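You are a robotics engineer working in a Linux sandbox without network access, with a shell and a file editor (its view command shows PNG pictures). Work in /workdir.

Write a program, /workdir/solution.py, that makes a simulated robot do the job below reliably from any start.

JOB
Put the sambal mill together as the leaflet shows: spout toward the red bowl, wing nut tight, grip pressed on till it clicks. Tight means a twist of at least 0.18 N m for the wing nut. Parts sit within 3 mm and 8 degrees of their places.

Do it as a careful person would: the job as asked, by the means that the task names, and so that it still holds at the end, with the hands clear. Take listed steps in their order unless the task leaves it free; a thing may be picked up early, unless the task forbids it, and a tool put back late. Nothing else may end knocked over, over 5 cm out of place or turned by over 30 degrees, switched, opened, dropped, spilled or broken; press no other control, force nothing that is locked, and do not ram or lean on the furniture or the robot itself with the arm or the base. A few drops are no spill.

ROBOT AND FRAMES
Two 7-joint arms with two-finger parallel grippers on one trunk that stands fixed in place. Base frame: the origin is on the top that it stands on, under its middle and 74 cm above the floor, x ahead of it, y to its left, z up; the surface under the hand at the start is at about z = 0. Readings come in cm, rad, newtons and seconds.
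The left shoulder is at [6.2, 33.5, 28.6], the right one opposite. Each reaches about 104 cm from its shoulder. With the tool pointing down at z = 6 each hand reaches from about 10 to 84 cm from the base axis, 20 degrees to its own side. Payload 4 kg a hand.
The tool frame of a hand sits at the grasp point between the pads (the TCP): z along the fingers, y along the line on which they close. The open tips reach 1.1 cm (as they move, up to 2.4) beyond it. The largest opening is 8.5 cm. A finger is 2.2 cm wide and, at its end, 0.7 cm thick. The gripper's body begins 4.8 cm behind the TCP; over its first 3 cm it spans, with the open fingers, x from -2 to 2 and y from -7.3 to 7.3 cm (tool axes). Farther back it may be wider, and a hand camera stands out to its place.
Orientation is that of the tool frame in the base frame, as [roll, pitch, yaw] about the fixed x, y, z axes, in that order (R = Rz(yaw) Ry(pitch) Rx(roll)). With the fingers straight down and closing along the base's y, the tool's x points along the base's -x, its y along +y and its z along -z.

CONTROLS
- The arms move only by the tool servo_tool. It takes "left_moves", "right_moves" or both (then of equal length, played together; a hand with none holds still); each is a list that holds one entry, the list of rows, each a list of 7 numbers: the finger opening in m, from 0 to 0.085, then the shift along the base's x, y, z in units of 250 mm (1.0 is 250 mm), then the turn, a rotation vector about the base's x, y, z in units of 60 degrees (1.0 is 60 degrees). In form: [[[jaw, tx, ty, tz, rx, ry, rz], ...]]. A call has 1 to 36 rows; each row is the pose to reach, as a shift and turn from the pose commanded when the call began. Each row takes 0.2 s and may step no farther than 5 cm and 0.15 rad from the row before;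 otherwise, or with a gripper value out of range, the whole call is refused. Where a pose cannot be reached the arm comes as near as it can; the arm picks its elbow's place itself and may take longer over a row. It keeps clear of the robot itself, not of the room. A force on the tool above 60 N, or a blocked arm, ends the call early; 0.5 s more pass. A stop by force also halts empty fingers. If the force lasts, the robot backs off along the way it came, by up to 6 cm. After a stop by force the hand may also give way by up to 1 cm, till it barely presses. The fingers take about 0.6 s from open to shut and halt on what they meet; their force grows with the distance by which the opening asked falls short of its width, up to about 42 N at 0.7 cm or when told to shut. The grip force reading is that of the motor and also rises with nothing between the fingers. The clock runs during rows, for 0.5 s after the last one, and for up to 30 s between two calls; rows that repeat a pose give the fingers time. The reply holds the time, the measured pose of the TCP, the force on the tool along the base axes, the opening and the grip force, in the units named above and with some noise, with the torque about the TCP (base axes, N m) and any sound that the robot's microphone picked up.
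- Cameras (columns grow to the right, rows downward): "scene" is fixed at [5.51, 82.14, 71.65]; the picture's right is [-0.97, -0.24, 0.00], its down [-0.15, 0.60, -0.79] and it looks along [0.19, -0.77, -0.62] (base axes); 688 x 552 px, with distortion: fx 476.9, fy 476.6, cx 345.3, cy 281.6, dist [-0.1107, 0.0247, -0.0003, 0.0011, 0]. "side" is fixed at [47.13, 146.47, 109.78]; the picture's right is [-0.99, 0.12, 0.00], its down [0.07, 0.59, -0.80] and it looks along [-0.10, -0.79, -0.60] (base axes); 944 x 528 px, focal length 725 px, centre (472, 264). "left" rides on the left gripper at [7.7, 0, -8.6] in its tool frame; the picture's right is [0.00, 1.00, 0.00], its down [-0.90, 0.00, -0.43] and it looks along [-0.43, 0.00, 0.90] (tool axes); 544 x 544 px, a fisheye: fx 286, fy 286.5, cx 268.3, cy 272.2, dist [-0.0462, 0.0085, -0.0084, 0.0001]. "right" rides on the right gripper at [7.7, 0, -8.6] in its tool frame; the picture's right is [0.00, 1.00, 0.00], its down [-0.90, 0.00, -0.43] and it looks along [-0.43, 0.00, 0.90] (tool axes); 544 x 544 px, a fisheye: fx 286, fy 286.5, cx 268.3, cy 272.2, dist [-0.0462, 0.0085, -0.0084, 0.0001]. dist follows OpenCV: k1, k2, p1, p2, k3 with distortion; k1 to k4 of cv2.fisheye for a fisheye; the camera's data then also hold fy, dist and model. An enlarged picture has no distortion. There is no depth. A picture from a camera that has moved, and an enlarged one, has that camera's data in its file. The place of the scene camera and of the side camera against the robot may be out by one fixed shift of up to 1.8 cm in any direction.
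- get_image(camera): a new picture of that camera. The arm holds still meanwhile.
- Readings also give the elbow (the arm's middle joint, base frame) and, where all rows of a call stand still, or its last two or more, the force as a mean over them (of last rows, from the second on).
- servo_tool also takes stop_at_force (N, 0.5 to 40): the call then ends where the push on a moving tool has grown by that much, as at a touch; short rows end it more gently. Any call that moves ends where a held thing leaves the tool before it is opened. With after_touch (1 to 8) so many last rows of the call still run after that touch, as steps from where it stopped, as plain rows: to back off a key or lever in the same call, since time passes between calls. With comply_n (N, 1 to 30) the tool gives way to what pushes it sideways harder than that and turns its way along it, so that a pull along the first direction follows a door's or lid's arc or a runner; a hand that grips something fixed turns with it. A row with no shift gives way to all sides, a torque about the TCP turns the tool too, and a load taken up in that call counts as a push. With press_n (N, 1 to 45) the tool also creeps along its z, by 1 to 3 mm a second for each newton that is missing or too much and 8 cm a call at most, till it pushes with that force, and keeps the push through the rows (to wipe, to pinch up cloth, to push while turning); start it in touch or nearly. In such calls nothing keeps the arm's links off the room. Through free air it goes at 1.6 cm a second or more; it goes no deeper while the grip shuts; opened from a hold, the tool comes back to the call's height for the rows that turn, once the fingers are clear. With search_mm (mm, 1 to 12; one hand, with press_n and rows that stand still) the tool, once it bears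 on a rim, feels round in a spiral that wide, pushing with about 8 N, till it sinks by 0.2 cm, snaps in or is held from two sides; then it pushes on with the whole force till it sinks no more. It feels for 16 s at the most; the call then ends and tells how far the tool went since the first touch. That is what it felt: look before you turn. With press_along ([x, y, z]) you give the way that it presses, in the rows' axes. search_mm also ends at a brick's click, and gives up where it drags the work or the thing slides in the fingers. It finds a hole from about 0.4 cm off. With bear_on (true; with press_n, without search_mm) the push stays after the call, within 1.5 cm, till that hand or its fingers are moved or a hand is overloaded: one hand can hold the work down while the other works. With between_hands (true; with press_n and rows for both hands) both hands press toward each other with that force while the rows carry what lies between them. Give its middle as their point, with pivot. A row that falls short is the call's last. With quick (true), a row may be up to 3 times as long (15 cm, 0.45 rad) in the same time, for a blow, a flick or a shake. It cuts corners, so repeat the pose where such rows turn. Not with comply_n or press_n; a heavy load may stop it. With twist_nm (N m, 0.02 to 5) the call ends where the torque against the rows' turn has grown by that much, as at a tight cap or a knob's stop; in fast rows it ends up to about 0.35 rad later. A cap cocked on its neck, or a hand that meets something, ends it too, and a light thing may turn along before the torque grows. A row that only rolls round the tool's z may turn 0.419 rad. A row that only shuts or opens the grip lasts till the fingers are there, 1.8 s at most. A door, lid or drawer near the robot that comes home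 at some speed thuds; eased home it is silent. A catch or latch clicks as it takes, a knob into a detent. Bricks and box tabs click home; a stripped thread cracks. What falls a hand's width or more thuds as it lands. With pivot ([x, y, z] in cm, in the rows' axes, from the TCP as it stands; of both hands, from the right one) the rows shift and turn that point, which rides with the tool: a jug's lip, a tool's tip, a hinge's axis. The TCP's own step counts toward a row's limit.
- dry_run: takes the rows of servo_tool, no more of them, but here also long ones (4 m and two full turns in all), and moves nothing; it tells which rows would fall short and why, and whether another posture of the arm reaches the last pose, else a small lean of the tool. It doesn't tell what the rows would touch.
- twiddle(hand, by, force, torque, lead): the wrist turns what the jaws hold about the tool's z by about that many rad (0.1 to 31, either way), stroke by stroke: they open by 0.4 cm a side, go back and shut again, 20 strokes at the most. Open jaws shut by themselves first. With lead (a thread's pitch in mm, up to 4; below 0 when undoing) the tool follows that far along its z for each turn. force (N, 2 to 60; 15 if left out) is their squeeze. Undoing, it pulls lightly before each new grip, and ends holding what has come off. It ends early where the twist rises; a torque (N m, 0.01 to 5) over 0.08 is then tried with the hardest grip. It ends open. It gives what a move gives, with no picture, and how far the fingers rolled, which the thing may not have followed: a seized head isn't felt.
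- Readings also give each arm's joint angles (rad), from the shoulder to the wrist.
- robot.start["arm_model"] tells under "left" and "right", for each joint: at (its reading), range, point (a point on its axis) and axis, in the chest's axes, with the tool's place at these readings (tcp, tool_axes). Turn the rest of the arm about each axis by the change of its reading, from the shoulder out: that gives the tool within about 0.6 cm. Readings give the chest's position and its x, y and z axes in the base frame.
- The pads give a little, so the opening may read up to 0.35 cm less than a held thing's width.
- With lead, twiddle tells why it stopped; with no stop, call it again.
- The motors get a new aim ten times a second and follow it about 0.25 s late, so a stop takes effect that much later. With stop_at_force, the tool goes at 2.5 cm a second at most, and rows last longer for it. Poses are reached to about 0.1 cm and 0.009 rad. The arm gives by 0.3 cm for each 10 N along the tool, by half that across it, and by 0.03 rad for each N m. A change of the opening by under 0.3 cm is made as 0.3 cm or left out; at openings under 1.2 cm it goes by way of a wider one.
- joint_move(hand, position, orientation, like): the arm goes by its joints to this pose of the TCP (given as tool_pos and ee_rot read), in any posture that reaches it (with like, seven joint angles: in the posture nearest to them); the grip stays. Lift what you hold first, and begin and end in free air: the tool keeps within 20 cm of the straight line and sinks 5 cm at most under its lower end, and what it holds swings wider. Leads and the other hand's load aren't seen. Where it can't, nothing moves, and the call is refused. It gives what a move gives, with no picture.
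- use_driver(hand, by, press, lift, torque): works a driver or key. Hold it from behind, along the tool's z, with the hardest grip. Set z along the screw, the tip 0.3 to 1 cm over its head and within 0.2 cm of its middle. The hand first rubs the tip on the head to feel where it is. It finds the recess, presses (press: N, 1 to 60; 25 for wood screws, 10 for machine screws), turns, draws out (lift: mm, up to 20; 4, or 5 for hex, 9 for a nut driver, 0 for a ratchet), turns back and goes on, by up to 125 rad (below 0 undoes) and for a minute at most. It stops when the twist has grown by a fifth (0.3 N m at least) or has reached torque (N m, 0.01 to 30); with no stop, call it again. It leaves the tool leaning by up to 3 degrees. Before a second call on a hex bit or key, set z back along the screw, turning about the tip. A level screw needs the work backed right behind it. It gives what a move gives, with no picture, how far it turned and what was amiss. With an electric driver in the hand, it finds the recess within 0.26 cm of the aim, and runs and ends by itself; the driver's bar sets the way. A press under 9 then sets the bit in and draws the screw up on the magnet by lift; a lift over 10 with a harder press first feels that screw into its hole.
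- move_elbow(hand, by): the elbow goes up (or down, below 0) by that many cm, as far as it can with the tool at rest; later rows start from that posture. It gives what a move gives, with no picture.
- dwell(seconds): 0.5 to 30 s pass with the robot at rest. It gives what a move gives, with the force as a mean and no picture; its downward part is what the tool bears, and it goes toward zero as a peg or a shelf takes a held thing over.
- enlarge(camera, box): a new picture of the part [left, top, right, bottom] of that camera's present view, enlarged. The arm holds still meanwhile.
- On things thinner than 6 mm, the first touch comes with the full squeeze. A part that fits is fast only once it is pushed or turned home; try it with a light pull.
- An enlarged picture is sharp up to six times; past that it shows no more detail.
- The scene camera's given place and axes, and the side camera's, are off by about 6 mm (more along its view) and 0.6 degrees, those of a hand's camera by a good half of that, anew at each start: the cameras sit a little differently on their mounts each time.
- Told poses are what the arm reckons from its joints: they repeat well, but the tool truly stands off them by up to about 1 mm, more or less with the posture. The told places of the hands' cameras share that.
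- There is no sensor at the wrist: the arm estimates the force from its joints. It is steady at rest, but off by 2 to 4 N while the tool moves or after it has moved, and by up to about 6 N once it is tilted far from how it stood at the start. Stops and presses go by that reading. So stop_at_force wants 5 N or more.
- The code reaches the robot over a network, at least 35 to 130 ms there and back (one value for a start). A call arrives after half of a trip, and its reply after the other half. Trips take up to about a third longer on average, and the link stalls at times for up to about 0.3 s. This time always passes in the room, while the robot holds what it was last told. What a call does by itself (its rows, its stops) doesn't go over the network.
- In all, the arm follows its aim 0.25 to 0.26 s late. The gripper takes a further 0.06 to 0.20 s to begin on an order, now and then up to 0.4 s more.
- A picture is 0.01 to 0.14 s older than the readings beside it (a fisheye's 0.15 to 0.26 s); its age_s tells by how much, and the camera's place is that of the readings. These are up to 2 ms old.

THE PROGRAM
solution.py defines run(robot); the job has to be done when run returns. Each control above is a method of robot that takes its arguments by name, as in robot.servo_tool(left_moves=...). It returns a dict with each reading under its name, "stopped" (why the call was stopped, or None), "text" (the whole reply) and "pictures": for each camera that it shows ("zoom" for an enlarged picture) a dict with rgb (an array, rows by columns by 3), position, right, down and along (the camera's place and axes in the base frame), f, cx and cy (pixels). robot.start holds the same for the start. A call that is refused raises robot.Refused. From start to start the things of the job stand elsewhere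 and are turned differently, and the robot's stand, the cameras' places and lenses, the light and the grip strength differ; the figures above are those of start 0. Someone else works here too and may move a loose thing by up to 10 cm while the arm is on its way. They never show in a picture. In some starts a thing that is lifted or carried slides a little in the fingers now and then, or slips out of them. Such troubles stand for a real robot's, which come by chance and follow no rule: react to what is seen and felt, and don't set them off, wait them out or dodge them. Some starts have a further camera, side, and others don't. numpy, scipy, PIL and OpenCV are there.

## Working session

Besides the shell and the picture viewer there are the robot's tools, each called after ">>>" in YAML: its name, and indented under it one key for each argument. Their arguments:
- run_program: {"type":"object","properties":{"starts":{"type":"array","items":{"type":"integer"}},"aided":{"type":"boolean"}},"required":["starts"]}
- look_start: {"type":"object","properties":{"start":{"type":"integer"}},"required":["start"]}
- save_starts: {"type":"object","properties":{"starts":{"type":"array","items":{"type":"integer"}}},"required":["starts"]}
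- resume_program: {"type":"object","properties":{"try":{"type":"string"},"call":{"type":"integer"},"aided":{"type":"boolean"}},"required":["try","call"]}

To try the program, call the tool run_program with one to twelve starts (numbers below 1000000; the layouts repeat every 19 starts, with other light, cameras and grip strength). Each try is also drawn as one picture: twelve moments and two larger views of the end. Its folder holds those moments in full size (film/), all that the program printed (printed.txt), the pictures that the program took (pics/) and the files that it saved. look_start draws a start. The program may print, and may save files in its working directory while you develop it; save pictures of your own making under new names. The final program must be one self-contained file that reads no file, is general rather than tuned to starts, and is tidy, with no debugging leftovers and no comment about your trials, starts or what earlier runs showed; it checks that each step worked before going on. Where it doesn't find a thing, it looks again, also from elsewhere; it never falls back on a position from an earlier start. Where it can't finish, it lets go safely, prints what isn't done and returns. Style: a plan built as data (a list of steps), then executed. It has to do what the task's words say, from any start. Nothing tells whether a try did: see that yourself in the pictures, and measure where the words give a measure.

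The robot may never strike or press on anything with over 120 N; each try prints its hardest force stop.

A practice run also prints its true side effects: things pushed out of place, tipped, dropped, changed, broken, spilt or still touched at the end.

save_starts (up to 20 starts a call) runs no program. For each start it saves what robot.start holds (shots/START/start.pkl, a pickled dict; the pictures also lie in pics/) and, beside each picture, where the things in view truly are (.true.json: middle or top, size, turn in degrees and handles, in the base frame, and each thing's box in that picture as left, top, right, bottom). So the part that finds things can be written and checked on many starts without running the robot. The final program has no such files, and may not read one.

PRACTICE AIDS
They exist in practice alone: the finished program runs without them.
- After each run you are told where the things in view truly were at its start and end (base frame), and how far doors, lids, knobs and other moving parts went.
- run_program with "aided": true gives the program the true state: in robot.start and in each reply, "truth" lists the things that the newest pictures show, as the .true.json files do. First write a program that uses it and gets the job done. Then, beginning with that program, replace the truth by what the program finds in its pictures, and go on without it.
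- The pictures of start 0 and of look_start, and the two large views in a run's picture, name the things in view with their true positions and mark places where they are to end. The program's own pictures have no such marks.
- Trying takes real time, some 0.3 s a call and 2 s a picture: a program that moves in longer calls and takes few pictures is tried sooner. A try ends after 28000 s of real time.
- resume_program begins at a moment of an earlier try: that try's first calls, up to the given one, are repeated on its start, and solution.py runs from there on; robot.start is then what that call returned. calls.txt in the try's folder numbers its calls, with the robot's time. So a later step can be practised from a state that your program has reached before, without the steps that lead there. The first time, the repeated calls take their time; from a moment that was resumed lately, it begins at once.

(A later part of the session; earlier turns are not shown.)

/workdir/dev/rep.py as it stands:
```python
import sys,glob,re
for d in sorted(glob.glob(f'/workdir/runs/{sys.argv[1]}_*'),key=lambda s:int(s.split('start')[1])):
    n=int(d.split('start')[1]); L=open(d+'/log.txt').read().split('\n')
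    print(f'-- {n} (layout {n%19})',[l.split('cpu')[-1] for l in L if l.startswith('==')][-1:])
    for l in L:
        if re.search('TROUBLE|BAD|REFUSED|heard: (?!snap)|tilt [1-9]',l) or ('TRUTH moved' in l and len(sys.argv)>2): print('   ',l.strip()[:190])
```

>>> run_program:
  starts: [38,39,40,41,42,44,45,47,51,52]
  aided: true

```text
start 38: the program ran to its end; ended at 1173 s after 534 calls; force stops 0; side effects: none; picture: runs/022_start38/film.png
truly, at the start (base frame, cm): spouted pan middle [28.0, 28.4, 1.2], turned -167.0 degrees; lower burr middle [42.3, 17.4, 1.5], turned 106.0 degrees; brass spacer middle [18.4, -2.9, 1.9], turned -57.0 degrees; upper burr middle [34.2, -18.8, 4.7], turned 162.0 degrees; hopper middle [21.0, -29.3, 2.9], turned -156.0 degrees; crank middle [41.8, -24.9, 1.5], turned 89.0 degrees; nylon washer middle [21.5, -7.6, 2.1], turned -57.0 degrees; wing nut middle [17.8, 45.2, 1.0], turned -128.0 degrees; crank grip middle [16.9, 13.8, 2.9], turned 19.0 degrees; sambal bowl middle [29.0, 14.5, 2.1], turned 180.0 degrees; leaflet middle [59.7, 3.8, 13.3], turned -97.0 degrees; peg board middle [19.9, -5.2, 1.0], turned -57.0 degrees
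truly, at the end (base frame, cm): spouted pan middle [29.1, 5.0, 6.7], turned -90.0 degrees; lower burr middle [29.0, 3.0, 7.4], turned -90.0 degrees; brass spacer middle [29.0, 3.0, 8.9], turned -49.0 degrees; upper burr middle [29.0, 3.0, 13.9], turned -152.0 degrees; hopper middle [28.9, 3.0, 13.7], turned -159.0 degrees; crank middle [28.7, -1.9, 18.5], turned -93.0 degrees; nylon washer middle [29.0, 3.1, 19.0], turned -130.0 degrees; wing nut middle [29.0, 3.0, 20.5], turned 127.0 degrees; crank grip middle [28.5, -7.0, 20.9], turned -74.0 degrees; sealed chilli tub middle [45.0, -47.0, 4.0], turned -90.0 degrees; sealed shallot tub middle [45.0, 53.0, 4.0], turned -90.0 degrees
lower burr on the boss: the lower burr is no longer where it was
The wing nut bears a twist of 0.29 N m.
[520] heard: snap
The mill is assembled.

start 39: the program ran to its end; ended at 1073 s after 520 calls; force stops 0; side effects: none; picture: runs/022_start39/film.png
truly, at the start (base frame, cm): spouted pan middle [38.4, 44.5, 1.2], turned -75.0 degrees; lower burr middle [21.5, 46.3, 1.5], turned 98.0 degrees; brass spacer middle [20.4, -2.6, 1.9], turned -90.0 degrees; upper burr middle [17.3, -30.0, 4.7], turned 86.0 degrees; hopper middle [34.4, -19.6, 2.9], turned 39.0 degrees; crank middle [10.9, -4.7, 1.5], turned -63.0 degrees; nylon washer middle [20.5, -8.2, 2.1], turned -90.0 degrees; wing nut middle [9.8, 41.2, 1.0], turned -63.0 degrees; crank grip middle [21.1, 57.8, 2.9], turned 84.0 degrees; leaflet middle [61.6, 15.1, 13.3], turned -87.0 degrees; sambal bowl middle [29.0, 24.5, 2.1], turned 180.0 degrees
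truly, at the end (base frame, cm): spouted pan middle [29.0, 14.9, 6.7], turned -91.0 degrees; lower burr middle [29.0, 13.0, 7.4], turned -36.0 degrees; brass spacer middle [29.0, 13.0, 8.9], turned -136.0 degrees; upper burr middle [29.0, 13.0, 13.9], turned 149.0 degrees; hopper middle [29.0, 13.1, 13.7], turned 81.0 degrees; crank middle [28.8, 8.0, 18.5], turned -92.0 degrees; nylon washer middle [29.1, 13.0, 19.0], turned 177.0 degrees; wing nut middle [29.0, 13.0, 20.5], turned 141.0 degrees; crank grip middle [28.6, 3.0, 20.9], turned -10.0 degrees; sealed chilli tub middle [45.0, -37.0, 4.0], turned -90.0 degrees; sealed shallot tub middle [45.0, 63.0, 4.0], turned -90.0 degrees
The wing nut bears a twist of 0.29 N m.
[509] heard: snap
The mill is assembled.

start 40: the program ran to its end; ended at 949 s after 467 calls; force stops 0; side effects: none; picture: runs/022_start40/film.png
truly, at the start (base frame, cm): spouted pan middle [43.2, 16.2, 1.2], turned -91.0 degrees; lower burr middle [34.8, 39.7, 1.5], turned -105.0 degrees; brass spacer middle [25.7, -13.8, 1.9], turned -104.0 degrees; upper burr middle [11.3, -24.7, 4.7], turned 89.0 degrees; hopper middle [43.0, -21.7, 2.9], turned 170.0 degrees; crank middle [11.2, 8.6, 1.5], turned -100.0 degrees; nylon washer middle [24.4, -19.2, 2.1], turned -104.0 degrees; wing nut middle [23.3, 25.7, 1.0], turned -118.0 degrees; crank grip middle [19.6, 40.4, 2.9], turned 141.0 degrees; peg board middle [25.1, -16.5, 1.0], turned -104.0 degrees; leaflet middle [60.6, 0.4, 13.3], turned -91.0 degrees; sambal bowl middle [29.0, 14.5, 2.1], turned 180.0 degrees
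truly, at the end (base frame, cm): spouted pan middle [29.0, 4.9, 6.7], turned -90.0 degrees; lower burr middle [29.0, 3.0, 7.4], turned 150.0 degrees; brass spacer middle [29.0, 3.0, 8.9], turned -115.0 degrees; upper burr middle [29.0, 2.9, 13.9], turned -91.0 degrees; hopper middle [29.1, 3.0, 13.7], turned -177.0 degrees; crank middle [28.9, -2.0, 18.5], turned -92.0 degrees; nylon washer middle [29.0, 3.1, 19.0], turned -128.0 degrees; wing nut middle [29.0, 3.0, 20.5], turned -110.0 degrees; crank grip middle [28.7, -7.0, 20.9], turned 48.0 degrees; sealed chilli tub middle [45.0, -47.0, 4.0], turned -90.0 degrees; sealed shallot tub middle [45.0, 53.0, 4.0], turned -90.0 degrees
The wing nut bears a twist of 0.29 N m.
[457] heard: snap
The mill is assembled.

start 41: the program ran to its end; ended at 993 s after 465 calls; force stops 0; side effects: none; picture: runs/022_start41/film.png
truly, at the start (base frame, cm): spouted pan middle [26.7, 25.4, 1.2], turned 157.0 degrees; lower burr middle [29.0, 9.5, 1.5], turned -7.0 degrees; brass spacer middle [3.2, -10.7, 1.9], turned -79.0 degrees; upper burr middle [-5.5, -25.7, 4.7], turned 102.0 degrees; hopper middle [24.9, -22.4, 2.9], turned 25.0 degrees; crank middle [37.3, -37.4, 1.5], turned 50.0 degrees; nylon washer middle [4.2, -16.2, 2.1], turned -79.0 degrees; wing nut middle [9.8, 9.2, 1.0], turned -68.0 degrees; crank grip middle [5.0, 22.9, 2.9], turned 14.0 degrees; leaflet middle [50.7, -7.4, 13.3], turned -87.0 degrees; sambal bowl middle [19.0, 9.5, 2.1], turned 180.0 degrees
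truly, at the end (base frame, cm): spouted pan middle [19.0, -0.1, 6.7], turned -90.0 degrees; lower burr middle [19.0, -2.0, 7.4], turned -154.0 degrees; brass spacer middle [19.0, -2.1, 8.9], turned 178.0 degrees; upper burr middle [19.0, -2.0, 13.9], turned 142.0 degrees; hopper middle [19.0, -2.1, 13.7], turned 22.0 degrees; crank middle [18.3, -6.9, 18.5], turned -99.0 degrees; nylon washer middle [19.1, -1.9, 19.0], turned 175.0 degrees; wing nut middle [19.0, -2.0, 20.5], turned -111.0 degrees; crank grip middle [17.5, -11.9, 20.9], turned 23.0 degrees; sealed shallot tub middle [35.0, 48.0, 4.0], turned -90.0 degrees; sealed chilli tub middle [35.0, -52.0, 4.0], turned -90.0 degrees
The wing nut bears a twist of 0.20 N m.
[456] heard: snap
The mill is assembled.

start 42: the program ran to its end; ended at 1025 s after 474 calls; force stops 0; side effects: none; picture: runs/022_start42/film.png
truly, at the start (base frame, cm): spouted pan middle [37.7, 39.6, 1.2], turned -176.0 degrees; lower burr middle [12.2, 19.7, 1.5], turned -10.0 degrees; brass spacer middle [21.9, -5.7, 1.9], turned -71.0 degrees; upper burr middle [13.3, 8.7, 4.7], turned -158.0 degrees; hopper middle [51.1, -16.8, 2.9], turned -5.0 degrees; crank middle [21.9, -19.8, 1.5], turned -175.0 degrees; nylon washer middle [23.7, -11.0, 2.1], turned -71.0 degrees; wing nut middle [41.7, 28.5, 1.0], turned -133.0 degrees; crank grip middle [11.3, 60.0, 2.9], turned 24.0 degrees; sambal bowl middle [29.0, 24.5, 2.1], turned 180.0 degrees
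truly, at the end (base frame, cm): spouted pan middle [29.1, 15.0, 6.7], turned -91.0 degrees; lower burr middle [29.0, 13.0, 7.4], turned 144.0 degrees; brass spacer middle [29.0, 13.0, 8.9], turned 179.0 degrees; upper burr middle [29.0, 13.0, 13.9], turned -91.0 degrees; hopper middle [28.9, 12.9, 13.7], turned 39.0 degrees; crank middle [28.8, 8.0, 18.5], turned -93.0 degrees; nylon washer middle [29.1, 13.1, 19.0], turned 178.0 degrees; wing nut middle [29.0, 13.0, 20.5], turned 139.0 degrees; crank grip middle [28.6, 3.0, 20.9], turned -66.0 degrees; sealed chilli tub middle [45.0, -37.0, 4.0], turned -90.0 degrees; sealed shallot tub middle [45.0, 63.0, 4.0], turned -90.0 degrees
The wing nut bears a twist of 0.26 N m.
[463] heard: snap
The mill is assembled.

start 44: the program ran to its end; ended at 1133 s after 513 calls; force stops 0; side effects: none; picture: runs/022_start44/film.png
truly, at the start (base frame, cm): spouted pan middle [35.0, 40.6, 1.2], turned 150.0 degrees; lower burr middle [5.6, 20.5, 1.5], turned -98.0 degrees; brass spacer middle [16.5, -6.2, 1.9], turned -58.0 degrees; upper burr middle [40.3, 2.4, 4.7], turned -147.0 degrees; hopper middle [42.4, -19.4, 2.9], turned -69.0 degrees; crank middle [21.4, 5.3, 1.5], turned -88.0 degrees; nylon washer middle [19.5, -11.0, 2.1], turned -58.0 degrees; wing nut middle [15.9, 44.4, 1.0], turned -154.0 degrees; crank grip middle [16.0, 12.4, 2.9], turned 17.0 degrees; sambal bowl middle [29.0, 19.5, 2.1], turned 180.0 degrees; leaflet middle [60.9, 10.3, 13.3], turned -89.0 degrees
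truly, at the end (base frame, cm): spouted pan middle [29.1, 9.9, 6.7], turned -90.0 degrees; lower burr middle [29.0, 8.0, 7.4], turned -93.0 degrees; brass spacer middle [29.1, 8.0, 8.9], turned -173.0 degrees; upper burr middle [29.0, 8.0, 13.9], turned -91.0 degrees; hopper middle [29.0, 8.0, 13.7], turned -39.0 degrees; crank middle [28.9, 3.0, 18.5], turned -93.0 degrees; nylon washer middle [29.1, 8.1, 19.0], turned 176.0 degrees; wing nut middle [29.0, 8.0, 20.5], turned 158.0 degrees; crank grip middle [16.0, 12.4, 2.9], turned 17.0 degrees; sealed chilli tub middle [45.0, -42.0, 4.0], turned -90.0 degrees; sealed shallot tub middle [45.0, 58.0, 4.0], turned -90.0 degrees
pan on the boss, spout toward the bowl: the spouted pan is no longer where it was
The wing nut bears a twist of -0.01 N m.
wing nut tight: the wing nut is not tight yet
wing nut tight: neither hand can turn the wing nut
wing nut tight: neither hand can turn the wing nut
wing nut tight: neither hand can turn the wing nut
wing nut tight: neither hand can turn the wing nut
wing nut tight: neither hand can turn the wing nut
wing nut tight: neither hand can turn the wing nut
Not done: wing nut tight; grip on the crank's pin; grip pressed home

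start 45: the program ran to its end; ended at 949 s after 410 calls; force stops 0; side effects: none; picture: runs/022_start45/film.png
truly, at the start (base frame, cm): spouted pan middle [46.3, 52.7, 1.2], turned 61.0 degrees; lower burr middle [10.3, 48.6, 1.5], turned 164.0 degrees; brass spacer middle [24.1, 9.3, 1.9], turned -115.0 degrees; upper burr middle [7.0, 11.6, 4.7], turned 24.0 degrees; hopper middle [36.2, 8.4, 2.9], turned 176.0 degrees; crank middle [12.8, -7.7, 1.5], turned 163.0 degrees; nylon washer middle [21.8, 4.2, 2.1], turned -115.0 degrees; wing nut middle [34.8, 54.6, 1.0], turned 94.0 degrees; crank grip middle [18.3, 56.5, 2.9], turned 68.0 degrees; leaflet middle [58.5, 16.6, 13.3], turned -78.0 degrees; sambal bowl middle [29.0, 34.5, 2.1], turned 180.0 degrees; sealed shallot tub middle [45.0, 73.0, 4.0], turned -90.0 degrees
truly, at the end (base frame, cm): spouted pan middle [29.1, 24.9, 6.7], turned -91.0 degrees; lower burr middle [29.0, 22.9, 7.4], turned 29.0 degrees; brass spacer middle [29.0, 23.0, 8.9], turned -95.0 degrees; upper burr middle [29.0, 23.0, 13.9], turned -151.0 degrees; hopper middle [29.0, 22.9, 13.7], turned 174.0 degrees; crank middle [28.9, 18.1, 18.5], turned -92.0 degrees; nylon washer middle [29.1, 23.1, 19.0], turned -170.0 degrees; wing nut middle [29.0, 23.0, 20.5], turned -20.0 degrees; crank grip middle [18.3, 56.5, 2.9], turned 68.0 degrees; sealed chilli tub middle [45.0, -27.0, 4.0], turned -90.0 degrees; sambal bowl middle [29.0, 34.5, 2.1], turned 180.0 degrees
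The wing nut bears a twist of 0.17 N m.
wing nut tight: the wing nut is not tight yet
wing nut tight: neither hand can turn the wing nut
wing nut tight: neither hand can turn the wing nut
wing nut tight: neither hand can turn the wing nut
wing nut tight: neither hand can turn the wing nut
wing nut tight: neither hand can turn the wing nut
wing nut tight: neither hand can turn the wing nut
Not done: wing nut tight; grip on the crank's pin; grip pressed home

start 47: the program ran to its end; ended at 1115 s after 517 calls; force stops 0; side effects: none; picture: runs/022_start47/film.png
truly, at the start (base frame, cm): spouted pan middle [35.6, 50.3, 1.2], turned -26.0 degrees; lower burr middle [32.8, 26.2, 1.5], turned 16.0 degrees; brass spacer middle [10.6, 11.4, 1.9], turned -100.0 degrees; upper burr middle [28.5, 35.0, 4.7], turned 172.0 degrees; hopper middle [21.7, 3.6, 2.9], turned -62.0 degrees; crank middle [-3.3, 17.8, 1.5], turned -112.0 degrees; nylon washer middle [9.6, 5.9, 2.1], turned -100.0 degrees; wing nut middle [17.9, 54.1, 1.0], turned 105.0 degrees; crank grip middle [5.5, 68.5, 2.9], turned 19.0 degrees; leaflet middle [48.2, 18.7, 13.3], turned -90.0 degrees
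truly, at the end (base frame, cm): spouted pan middle [19.0, 24.9, 6.7], turned -90.0 degrees; lower burr middle [19.0, 23.0, 7.4], turned 31.0 degrees; brass spacer middle [18.9, 23.0, 8.9], turned 68.0 degrees; upper burr middle [19.0, 23.0, 13.9], turned 90.0 degrees; hopper middle [19.1, 23.0, 13.7], turned -65.0 degrees; crank middle [18.9, 18.0, 18.5], turned -92.0 degrees; nylon washer middle [19.1, 23.1, 19.0], turned 177.0 degrees; wing nut middle [19.0, 23.0, 20.5], turned -18.0 degrees; crank grip middle [18.7, 13.0, 20.9], turned -72.0 degrees; sealed chilli tub middle [35.0, -27.0, 4.0], turned -90.0 degrees
The wing nut bears a twist of 0.35 N m.
[507] heard: snap
The mill is assembled.

start 51: the program ran to its end; ended at 1074 s after 476 calls; force stops 0; side effects: none; picture: runs/022_start51/film.png
truly, at the start (base frame, cm): spouted pan middle [35.0, 32.8, 1.2], turned 117.0 degrees; lower burr middle [6.3, 16.0, 1.5], turned -166.0 degrees; brass spacer middle [14.9, -14.3, 1.9], turned -55.0 degrees; upper burr middle [29.9, -25.6, 4.7], turned -63.0 degrees; hopper middle [43.7, -27.0, 2.9], turned -6.0 degrees; crank middle [38.0, -9.8, 1.5], turned 19.0 degrees; nylon washer middle [18.1, -18.9, 2.1], turned -55.0 degrees; wing nut middle [23.1, 41.5, 1.0], turned -161.0 degrees; crank grip middle [10.9, 8.3, 2.9], turned 117.0 degrees; sambal bowl middle [29.0, 14.5, 2.1], turned 180.0 degrees; leaflet middle [60.7, 4.6, 13.3], turned -89.0 degrees; sealed chilli tub middle [45.0, -47.0, 4.0], turned -90.0 degrees
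truly, at the end (base frame, cm): spouted pan middle [29.0, 4.9, 6.7], turned -91.0 degrees; lower burr middle [29.0, 3.0, 7.4], turned 150.0 degrees; brass spacer middle [29.0, 3.0, 8.9], turned 176.0 degrees; upper burr middle [29.0, 3.0, 13.9], turned -34.0 degrees; hopper middle [29.0, 2.9, 13.7], turned 7.0 degrees; crank middle [28.6, -1.9, 18.5], turned -95.0 degrees; nylon washer middle [29.1, 3.1, 19.0], turned 169.0 degrees; wing nut middle [29.0, 3.0, 20.5], turned 123.0 degrees; crank grip middle [10.8, 0.5, 1.4], turned -130.0 degrees; sealed chilli tub middle [45.0, -47.0, 4.0], turned -90.0 degrees; sealed shallot tub middle [45.0, 53.0, 4.0], turned -90.0 degrees
The wing nut bears a twist of 0.33 N m.
[467] heard: thud
grip on the crank's pin: the right arm was stopped: stopped (right hand): the held thing left the tool; the commanded pose is now the measured one
grip on the crank's pin: neither hand can get at the crank grip
grip on the crank's pin: neither hand can get at the crank grip
grip on the crank's pin: neither hand can get at the crank grip
grip on the crank's pin: neither hand can get at the crank grip
grip on the crank's pin: neither hand can get at the crank grip
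grip on the crank's pin: neither hand can get at the crank grip
Not done: grip on the crank's pin; grip pressed home

start 52: the program ran to its end; ended at 1109 s after 506 calls; force stops 0; side effects: none; picture: runs/022_start52/film.png
truly, at the start (base frame, cm): spouted pan middle [33.6, 2.6, 1.2], turned -145.0 degrees; lower burr middle [8.5, 16.4, 1.5], turned 104.0 degrees; brass spacer middle [3.1, -13.1, 1.9], turned -127.0 degrees; upper burr middle [-17.7, -7.7, 4.7], turned 109.0 degrees; hopper middle [19.9, -10.6, 2.9], turned 143.0 degrees; crank middle [-17.3, -24.0, 1.5], turned 159.0 degrees; nylon washer middle [-0.2, -17.6, 2.1], turned -127.0 degrees; wing nut middle [39.5, 30.2, 1.0], turned -99.0 degrees; crank grip middle [41.4, 37.1, 2.9], turned -30.0 degrees; leaflet middle [44.5, -13.1, 13.3], turned -138.0 degrees; sambal bowl middle [23.7, 11.0, 2.1], turned 135.0 degrees
truly, at the end (base frame, cm): spouted pan middle [16.9, 4.1, 6.7], turned -136.0 degrees; lower burr middle [15.6, 2.8, 7.4], turned -76.0 degrees; brass spacer middle [15.6, 2.8, 8.9], turned 127.0 degrees; upper burr middle [15.6, 2.8, 13.9], turned 163.0 degrees; hopper middle [15.6, 2.8, 13.7], turned 95.0 degrees; crank middle [11.9, -0.5, 18.5], turned -138.0 degrees; nylon washer middle [15.6, 2.8, 19.0], turned 104.0 degrees; wing nut middle [15.6, 2.8, 20.5], turned 55.0 degrees; crank grip middle [8.1, -3.8, 20.9], turned -165.0 degrees; leaflet middle [44.5, -13.1, 13.3], turned -138.0 degrees
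lower burr on the boss: the lower burr is no longer where it was
The wing nut bears a twist of 0.38 N m.
[496] heard: snap
The mill is assembled.
```

```bash
cd /workdir; python dev/rep.py 022 | grep -v "neither hand" | cut -c1-170; for s in 44 45 41; do echo "#$s"; awk '/== wing nut tight/{f=1} /TROUBLE|== grip/{if(f)exit} f' runs/022_start$s/log.txt | grep -v "fit " | tail -22 | sed 's/stopped in row/STOP/; s/(.* hand).*//; s/F \[[^]]*\]//' | awk '/dwell/{printf "%s ", $(NF-2); next} {print}' | cut -c1-150; done
```

```text
-- 38 (layout 0) [' 163']
    TROUBLE the lower burr is no longer where it was
    REFUSED the right arm refused: it found no way there; nothing moved
    REFUSED the right arm refused: it found no way there; nothing moved
-- 39 (layout 1) [' 179']
-- 40 (layout 2) [' 142']
    REFUSED the left arm refused: it found no way there; nothing moved
-- 41 (layout 3) [' 135']
-- 42 (layout 4) [' 145']
-- 44 (layout 6) [' 166']
    TROUBLE the spouted pan is no longer where it was
    REFUSED the right arm refused: it found no way there; nothing moved
    TROUBLE the wing nut is not tight yet
-- 45 (layout 7) [' 171']
    TROUBLE the wing nut is not tight yet
-- 47 (layout 9) [' 381']
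-- 51 (layout 13) [' 194']
    [467 1019s] r joint  [22.83  0.7  25.56] z=20.27 F [-3.2 -0.6 -0.7] Mz -0.06 w 2.02 stopped (right hand): the held thing left the tool; the commanded pose is now the 
    TROUBLE the right arm was stopped: stopped (right hand): the held thing left the tool; the commanded pose is now the measured one
    IDENT crank grip [12.  0.] 74 | crank30 crank90 | crank grip [12.9  -1.43  1.18] tilt 86 ([10.8, 0.5, 1.4], 86) 1s
-- 52 (layout 14) [' 189']
    TROUBLE the lower burr is no longer where it was
#44
[487 1090s] l servo {'twist_nm': 0.3} [28.92  7.91 22.41] z=19.63  Mz 0.01 w 1.79 
[488 1092s] l servo  [28.92  7.91 22.41] z=19.63  Mz -0.09 w 5.52 
[489 1096s] l servo  [29.13  7.98 22.32] z=19.54  Mz -0.02 w 5.52 
[490 1098s] l servo  [29.13  8.01 22.34] z=19.56  Mz -0.06 w 1.79 
[491 1100s] l servo {'twist_nm': 0.3} [29.16  7.95 22.34] z=19.56  Mz -0.03 w 1.79 STOP 6 
[492 1101s] l servo {'twist_nm': 0.3} [29.15  7.94 22.33] z=19.55  Mz -0.13 w 1.79 STOP 3 
[493 1104s] l servo  [29.16  7.9  22.33] z=19.55  Mz -0.02 w 1.84 
-0.15 -0.03 -0.26 -0.11 -0.08 -0.05 [500 1112s] l servo  [29.11  7.99 22.32] z=19.54  Mz -0.11 w 3.31 
-0.1 -0.1 -0.1 -0.11 -0.12 -0.1 [507 1119s] l servo  [29.11  7.99 22.31]   Mz -0.11 w 2.65 
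[508 1121s] l servo  [29.2   7.93 31.38]   Mz -0.21 w 2.65 
#45
[385 902s] l servo  [29.17 22.96 22.3 ] z=19.59  Mz 0.09 w 5.52 
[386 904s] l servo  [29.09 23.07 22.3 ] z=19.59  Mz 0.13 w 1.83 
[387 907s] l servo {'twist_nm': 0.3} [29.07 22.98 22.26] z=19.55  Mz 0.26 w 1.71 STOP 7 
[388 912s] l servo {'twist_nm': 0.3} [29.08 22.95 22.26] z=19.55  Mz 0.32 w 1.71 
[389 914s] l servo {'twist_nm': 0.3} [29.06 22.93 22.26] z=19.55  Mz 0.23 w 1.71 STOP 4 
[390 917s] l servo {'twist_nm': 0.3} [29.08 22.92 22.27] z=19.56  Mz 0.43 w 1.77 STOP 6 
[391 920s] l servo  [29.03 22.95 22.26] z=19.55  Mz 0.59 w 1.8 
0.44 0.41 0.42 0.36 0.35 0.44 [398 928s] l servo  [29.11 22.98 22.26] z=19.55  Mz 0.22 w 3.29 
0.22 0.23 0.23 0.23 0.23 0.23 [405 936s] l servo  [29.11 22.98 22.26]   Mz 0.24 w 2.6 
[406 938s] l servo  [29.01 22.88 31.26]   Mz 0.04 w 2.6 
#41
[395 881s] r servo  [18.96 -1.89 22.19] z=19.48  Mz -0.07 w 5.53 
[396 882s] r servo  [18.91 -1.93 22.19] z=19.48  Mz 0.0 w 1.84 
[397 886s] r servo {'twist_nm': 0.3} [19.02 -1.94 22.22] z=19.51  Mz -0.19 w 1.73 STOP 14 
[398 887s] r servo {'twist_nm': 0.3} [19.02 -1.93 22.22] z=19.51  Mz -0.14 w 1.73 STOP 3 
[399 890s] r servo  [19.   -1.98 22.22] z=19.51  Mz 0.39 w 1.8 
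0.14 0.11 0.1 0.17 0.13 0.14 [406 898s] r servo  [19.   -1.98 22.21] z=19.50  Mz -0.07 w 3.28 
-0.07 -0.07 -0.07 -0.07 -0.07 -0.07 [413 906s] r servo  [19.03 -1.94 22.21]   Mz -0.05 w 2.56 
[414 908s] r servo  [19.08 -1.95 31.26]   Mz -0.17 w 2.56 
  TRUTH {'centre': [19.0, -2.0, 20.5], 'yaw': -111.0, 'tilt': 0, 'foot_top_z': [19.5, 21.6]}
STATE 9 416
```

```bash
cd /workdir; wc -l src/*.py; cat src/90_steps.py
```

```text
   30 src/00_head.py
  122 src/10_geom.py
  134 src/20_arm.py
  127 src/30_shapes.py
  190 src/40_parts.py
  222 src/50_views.py
  133 src/60_hand.py
   91 src/70_routes.py
  114 src/75_survey.py
  159 src/80_cell.py
  140 src/82_find.py
  202 src/85_moves.py
  326 src/90_steps.py
   75 src/95_plan.py
 2065 total
# ---------------------------------------------------------------- putting parts on the mill

HOVER = 3.0
BOSS_TOP = 8.05
DOWN = [0, 0, -1]


@dataclass
class Seat:
    """Where a part belongs."""
    part: Part
    place: np.ndarray            # in the frame of the base
    base: Thing = MILL           # any other than the mill is free to turn on the spindle
    post: Thing = MILL           # what it slides onto
    top: float = SPINDLE_TOP     # the post's height in its own frame
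    swing: float = 0.0           # how far it may have to be turned on the post; it then goes on at any angle
    drop: float = 0.0            # how far above its place the fingers have to leave it


def post_watcher(cell, hand, goal, top, swing):
    """Bring the other hand's camera to where it sees the held part and the post from the side."""
    mouth = np.r_[goal[:2, 3], top]
    focus = np.vstack([along(mouth - 1.2 * UP, mouth, 16)] + ([apply(hand.load, hand.part.outline())] if hand.part else []))
    tools = viewpoints(mouth + UP, AROUND, (18, 32), (28, 38, 50), (-12, -25))
    eyes = (tools @ MOUNT)[:, :3, 3]
    blockers = np.vstack([hand.arm.balls(hand.joints, hand.width), TRUNK_BALLS])
    seen = np.array([in_sight(eye, focus, blockers).mean() for eye in eyes])
    across = np.cross(*(unit((eye - mouth) * (1, 1, 0)) for eye in (eyes, (hand.pose @ MOUNT)[:3, 3])))
    merits = 5 * seen * np.linalg.norm(across, axis=1) - np.linalg.norm(eyes - mouth, axis=1) / 25
    seated = [goal @ frame(yaw=turn) @ inverse(hand.held) for turn in {0, swing / 2, swing} if hand.part]
    needed = [obstacle for tool in seated for back in (0, BACK_OFF)
              for obstacle in hand.arm.obstacles(hand.arm.joints(backed(tool, back)))]
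    hand.other.set_jaw(OPEN)
    cell.take_view(hand.other, tools, merits, needed)


def both_views(hand, points):
    return [one.look(points) for one in (hand, hand.other)]


def measure(cell, hand, seat, mouth, slid=False):
    """Measure with both cameras how the part sits in the fingers, against the post in the same pictures."""
    part, guess = hand.part, hand.load
    views = both_views(hand, np.vstack([apply(guess, part.outline()), mouth + 1.5 * np.vstack([np.eye(3), -np.eye(3)])]))
    screens = [(thing.shape, cell.places[thing]) for thing in cell.mounted]

    def fitted(guess, slack):
        doubt = slack * np.array([1, 1, 1, 0.15, 0.15, 0.15 * bool(part.period)])
        return refine(part.shape, guess, views, doubt, slack, screens, (0.08, 0.08, 0.08, 0, 0, 0),
                      (seat.post.shape, cell.places[seat.post]))

    fit = fitted(guess, 0.35)
    if slid or fit.support < SURE:
        pads, home = hand.pose[:3, [0, 2, 1]].T, apply(hand.pose, fingertip(hand.span) * UP - UP)
        widest, reach, steps, tried = (24, 1.2, 8, 1) if fit.support > SURE else (72, 2.6, 13, 3)
        found = [search(part.shape, nudged(frame(home), np.r_[0, 0, 0, turn * DEG * pads[2]]) @ shifted(guess, -home),
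                        views, reach, steps=steps, screens=screens, plane=pads) for turn in range(-widest, widest + 1, 6)]
        fits = [fitted(pose, 0.5) for pose, _ in sorted(found, key=lambda one: one[1])[-tried:]]
        fit = max(fit, *fits, key=lambda fit: fit.support)
    if fit.support < SURE:
        fit = max(fit, fitted(fitted(fit.pose, 1.2).pose, 0.35), key=lambda fit: fit.support)
    if fit.support < SURE:
        hand.doubtful = True
        raise Trouble(f"the {part.name} is not to be seen where the fingers should hold it")
    hand.held = inverse(hand.pose) @ fit.pose


def follow_base(cell, hand, seat, goal):
    """Measure how the seat's base stands turned on the spindle; give the goal turned with it."""
    base, place = seat.base, cell.places[seat.base]
    if base is MILL:
        return goal
    views, screens = both_views(hand, apply(place, base.outline()[-32:] * 1.15)), cell.screens(base)
    guess = search(base.shape, place, views, 0.2, np.arange(-30, 30, 2) * DEG, 2, screens)[0]
    fit = refine(base.shape, guess, views, (0.1, 0.1, 0.1, 0, 0, 0.1), 0.3, screens, (0.08, 0.08, 0.08, 0, 0, 0))
    cell.places[base] = place @ frame(yaw=wrap(yaw_of(fit.pose) - yaw_of(place), base.period))
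    return cell.places[base] @ inverse(place) @ goal


def line_up(cell, hand, seat, goal, height):
    """Bring the held part over its post, just above a height."""
    def rise_to(gap):
        hand.go(shifted(goal, (height + gap - goal[2, 3]) * UP) @ inverse(hand.held), 0.5, stop_at_force=TOUCH + 5)

    rise_to(0.8)
    measure(cell, hand, seat, np.r_[goal[:2, 3], height])
    rise_to(0.35)


def present(cell, seat):
    """Fetch the part and hold it just above its post; give the hand and the part's goal."""
    turns = AROUND if seat.swing else seat.part.turns()
    goals = np.array([cell.places[seat.base] @ seat.place @ frame(seat.drop * UP, turn) for turn in turns])
    top = cell.places[seat.post][2, 3] + seat.top
    rise = top + HOVER - goals[0, 2, 3]
    hand = take(cell, seat.part, goals, rise, seat.swing)
    goal = shifted(hover(cell, hand, goals, rise, cell.mounted, seat.swing), -seat.drop * UP)
    post_watcher(cell, hand, goal, top, seat.swing)
    goal = follow_base(cell, hand, seat, goal)
    as_taken = hand.load
    measure(cell, hand, seat, np.r_[goal[:2, 3], top], slid=True)
    if np.any(np.abs(difference(as_taken, hand.load)) > (0.5,) * 3 + (0.1,) * 3):
        if not can_put(cell, hand, shifted(goal, seat.drop * UP)[None], rise, seat.swing):
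            hand.doubtful = True
            raise Trouble(f"the {seat.part.name} has slid too far in the fingers")
    line_up(cell, hand, seat, goal, top)
    return hand, goal


def press_rows(hand, steps, force, **options):
    """Run rows that shift and turn the held part while it is pressed down; give how far it sank."""
    before = hand.load[2, 3]
    hand.play(steps, press_n=force, press_along=DOWN, **options)
    hand.check_grip()
    return before - hand.load[2, 3]


def feel_in(hand):
    """Feel round for the hole with a part that is caught on an edge; tell whether it sank."""
    return press_rows(hand, np.zeros((2, 6)), 7.0, search_mm=2.5) > 0.4


def twist_in(hand, turns, sink):
    """Press the held part down and turn it by small steps until it has sunk by so much; tell whether it did."""
    before = hand.load[2, 3]
    for turn in turns:
        pivot = [float(v) for v in hand.load[:3, 3] - hand.pose[:3, 3]]
        press_rows(hand, np.arange(1, 4)[:, None] * (0, 0, 0, 0, 0, turn / 3), 5.0, pivot=pivot)
        if hand.load[2, 3] < before - sink:
            return True
    return False


def work_loose(hand, seat, goal):
    """Try to get a part past whatever has stopped it above its seat; tell whether it sank."""
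    height = hand.load[2, 3]
    if seat.swing and abs(height - BOSS_TOP) < 0.3:
        return twist_in(hand, [seat.swing / 14] * 14, 0.35)
    if seat.swing and height < BOSS_TOP:
        return twist_in(hand, np.array([-3, -3, -3, 9, 3]) * DEG, 0.2)
    return feel_in(hand)


def is_seated(place, goal, drop=0.0):
    off = place[:3, 3] - goal[:3, 3]
    return np.hypot(*off[:2]) < 0.4 and -0.35 < off[2] < 0.25 + drop and tilt_of(place) < (8 + 15 * drop) * DEG


def slide_on(cell, seat):
    """Slide a part down its post to its seat."""
    find(cell, seat.part)
    if seat.part in cell.places and is_home(cell, seat, cell.places[seat.part], seat.drop):
        return cell.mounted.append(seat.part)
    hand, goal = present(cell, seat)
    for _ in range(8):
        lower(hand, goal[2, 3] + (seat.drop or -0.2))
        if not is_seated(hand.load, goal, seat.drop) and work_loose(hand, seat, goal):
            continue
        measure(cell, hand, seat, hand.load[:3, 3])
        if not seat.part.period:
            goal = frame(goal[:3, 3], yaw_of(hand.load))
        if is_seated(hand.load, goal, seat.drop):
            return leave(cell, hand, seat, goal)
        height = hand.load[2, 3]
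        hand.shift(0.8 * UP, 0.3)
        goal = follow_base(cell, hand, seat, goal)
        line_up(cell, hand, seat, goal, height)
    raise Trouble(f"the {seat.part.name} does not go down to its seat")


def is_home(cell, seat, place, drop):
    """Whether a part that is left at this place is on its seat, or within drop above it."""
    goal = cell.places[seat.base] @ seat.place
    return is_seated(place, goal, drop + 0.15) and (seat.part is not PAN or abs(wrap(yaw_of(place) - yaw_of(goal))) < 6 * DEG)


def inspect(cell, hand, seat, drop):
    """Check with both cameras, if need be from several places, that the part is on its seat or within drop above it."""
    part, guess = seat.part, cell.places[seat.part]
    goal, screens = cell.places[seat.base] @ seat.place, cell.screens(part)
    for watcher in (None, hand, hand.other, hand):
        if watcher:
            cell.failed.append((watcher.other, watcher.other.joints))
            post_watcher(cell, watcher, goal, goal[2, 3] + part.outline()[:, 2].max(), 0.0)
        views = both_views(hand, apply(guess, part.outline() * 1.2))
        start = search(part.shape, guess, views, 0.2, np.arange(-45, 46, 5) * DEG, 2, screens)[0] if part is NUT else guess
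        fit = refine(part.shape, start, views, (0.3, 0.3, 0.5, 0.05, 0.05, 0.1 * bool(part.period)), 0.6, screens)
        if fit.support > 0.42 and is_home(cell, seat, fit.pose, drop):
            turn = wrap(yaw_of(fit.pose) - yaw_of(goal), part.period or 2 * np.pi)
            cell.places[part] = goal @ frame(np.clip(fit.pose[2, 3] - goal[2, 3], 0, drop) * UP, turn)
            return
        if fit.support > SURE:
            cell.places[part] = fit.pose
            raise Trouble(f"the {part.name} is not on its seat")
    if part not in cell.mounted:
        cell.lose(part)
    raise Trouble(f"the {part.name} is not to be seen on its seat")


def leave(cell, hand, seat, goal):
    let_go(cell, hand, goal)
    inspect(cell, hand, seat, seat.drop)
    cell.mounted.append(seat.part)


# ---------------------------------------------------------------- the wing nut and the grip

THREAD_START, PITCH = 20.3, 0.125
TIGHT = 0.18                  # N m
SNUG = 0.3                    # the rise in the arm's reading that is clear of its error


def stroke(hand, share, rows, **options):
    """Turn the held nut by a share of half a turn, following its thread; give the share that it went."""
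    before = yaw_of(hand.pose)
    hand.play(np.arange(1, rows + 1)[:, None] * (0, 0, -PITCH / 2, 0, 0, -np.pi) * share / rows, **options)
    return (wrap(before - yaw_of(hand.pose) - np.pi / 2) + np.pi / 2) / np.pi


def regrip(cell, hand):
    """Open the fingers, turn back by half a turn, square up with the spindle, and take the nut again."""
    hand.set_jaw(5.5)
    hand.play(np.arange(1, 23)[:, None] * (0, 0, 0, 0, 0, np.pi / 22))
    square = pointing_down(np.r_[cell.places[MILL][:2, 3], hand.aim[2]], yaw_of(hand.pose))
    if np.any(np.abs(difference(hand.pose, square)) > (0.12, 0.12, 1, 0.012, 0.012, 1)):
        hand.aim = np.r_[hand.pose[:2, 3], hand.aim[2]]
        place = frame(np.r_[square[:2, 3], hand.load[2, 3]], yaw_of(hand.load))
        hand.go(square)
        hand.held = inverse(square) @ place
    hand.set_jaw(hand.span - 1.0)
    hand.check_grip()


def start_nut(cell, seat):
    """Turn the nut onto the thread until a light pull no longer lifts it."""
    hand, _ = present(cell, seat)
    if tilt_of(hand.held) < 175 * DEG or np.hypot(*inverse(hand.held)[:2, 3]) > 0.4:
        hand.doubtful = True
        raise Trouble("the wing nut sits askew in the fingers")
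    for _ in range(3):
        if lower(hand, THREAD_START - 0.3, 0.1) > THREAD_START + 0.25:
            feel_in(hand)
        stroke(hand, 1, 22, press_n=4.0, press_along=DOWN)
        height = hand.load[2, 3]
        hand.shift(0.5 * UP, 0.1, stop_at_force=TOUCH)
        if hand.load[2, 3] < height + 0.25:
            cell.mounted.append(NUT)
            return regrip(cell, hand)
        stroke(hand, -1, 22)
    raise Trouble("the wing nut does not take the thread")


def twist(hand):
    """The mean torque about the vertical, with the arm at rest."""
    return np.mean([hand.call("dwell", seconds=0.5)[f"{hand.side}_moment"][2] for _ in range(6)])


def run_down(cell, hand, seat):
    """Turn the nut by half turns until it has twice in a row stood up to the twist."""
    left, stops = 1.0, 0
    for _ in range(45):
        if left < 0.02:
            regrip(cell, hand)
            left += 1
        if stops:
            went = stroke(hand, 0.08, 16, twist_nm=SNUG)
        else:
            far = hand.load[2, 3] > seat.place[2, 3] + 0.3
            went = stroke(hand, left, int(np.ceil(min(left, 1) * (12 if far else 36))), twist_nm=SNUG)
        left, stops = left - went, stops + 1 if hand.stopped else 0
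        if stops == 2:
            return
    raise Trouble("the wing nut does not come to a stop")


def tighten_nut(cell, seat):
    """Run the nut down, turn it a little further, and measure the twist that it bears."""
    hand = next((hand for hand in cell.hands if hand.part is NUT), None)
    if cell.twist < TIGHT:
        if not hand:
            transfer = plan_transfer(cell, NUT, NUT.holds, cell.places[NUT][None], HOVER, cell.mounted, seat.swing)
            if not transfer:
                raise Trouble("neither hand can turn the wing nut")
            hand = grasp(cell, NUT, transfer)
        run_down(cell, hand, seat)
        stroke(hand, 0.11, 12)
        loaded = twist(hand)
        hand.set_jaw(hand.span + SPARE)
        cell.twist = loaded - twist(hand)
        print(f"The wing nut bears a twist of {cell.twist:.2f} N m.")
        let_go(cell, hand, hand.load)
    inspect(cell, hand or cell.hands[0], seat, 0.0)
    if cell.twist < TIGHT:
        raise Trouble("the wing nut is not tight yet")


def press_grip(cell, seat):
    """Press on the top of the grip with the shut fingertips until it snaps home."""
    top = cell.places[GRIP] @ frame(GRIP.outline()[:, 2].max() * UP)
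    pushes = [hold for lean in (0, 18, -18, 32, -32)
              for hold in holds((0, 0, 0), 0.0, ALL_ROUND, lean, aside=1.1 * np.sign(lean), cost=abs(lean) / 20)]
    tools = top @ np.array([push.tool for push in pushes])
    paths = np.stack([shifted(tools, height * UP) for height in (5, 2, -1)], 1)
    rated = [rate_moves(hand.arm, paths, hand_balls(0.0), [TABLE], cell.surroundings([GRIP]) + [hand.other.arm.column])
             for hand in cell.hands]
    merits = np.array([(merit > 0) * (merit + 2 - [push.cost for push in pushes]) for _, merit in rated])
    if not merits.any():
        raise Trouble("neither hand can press on the grip")
    side, best = np.unravel_index(merits.argmax(), merits.shape)
    hand = cell.hands[side]
    cell.make_room(hand)
    hand.set_jaw(0.0)
    cell.travel(hand, rated[side][0][best])
    hand.go(shifted(tools[best], UP), 1.0, stop_at_force=TOUCH + 2)
    hand.shift(-2.0 * UP, 0.2, stop_at_force=TOUCH)
    for force in (15, 21, 27, 33, 40):
        hand.play(np.zeros((5, 6)), press_n=force, press_along=DOWN)
        snapped = any("snap" in sound or "click" in sound for sound in hand.sounds + hand.other.sounds)
        if snapped:
            break
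    hand.shift(6 * UP, 1.0)
    hand.set_jaw(OPEN)
    post_watcher(cell, hand, top, top[2, 3] - 3, 0.0)
    inspect(cell, hand, seat, 0.0)
    if not snapped:
        raise Trouble("the grip did not click")
```

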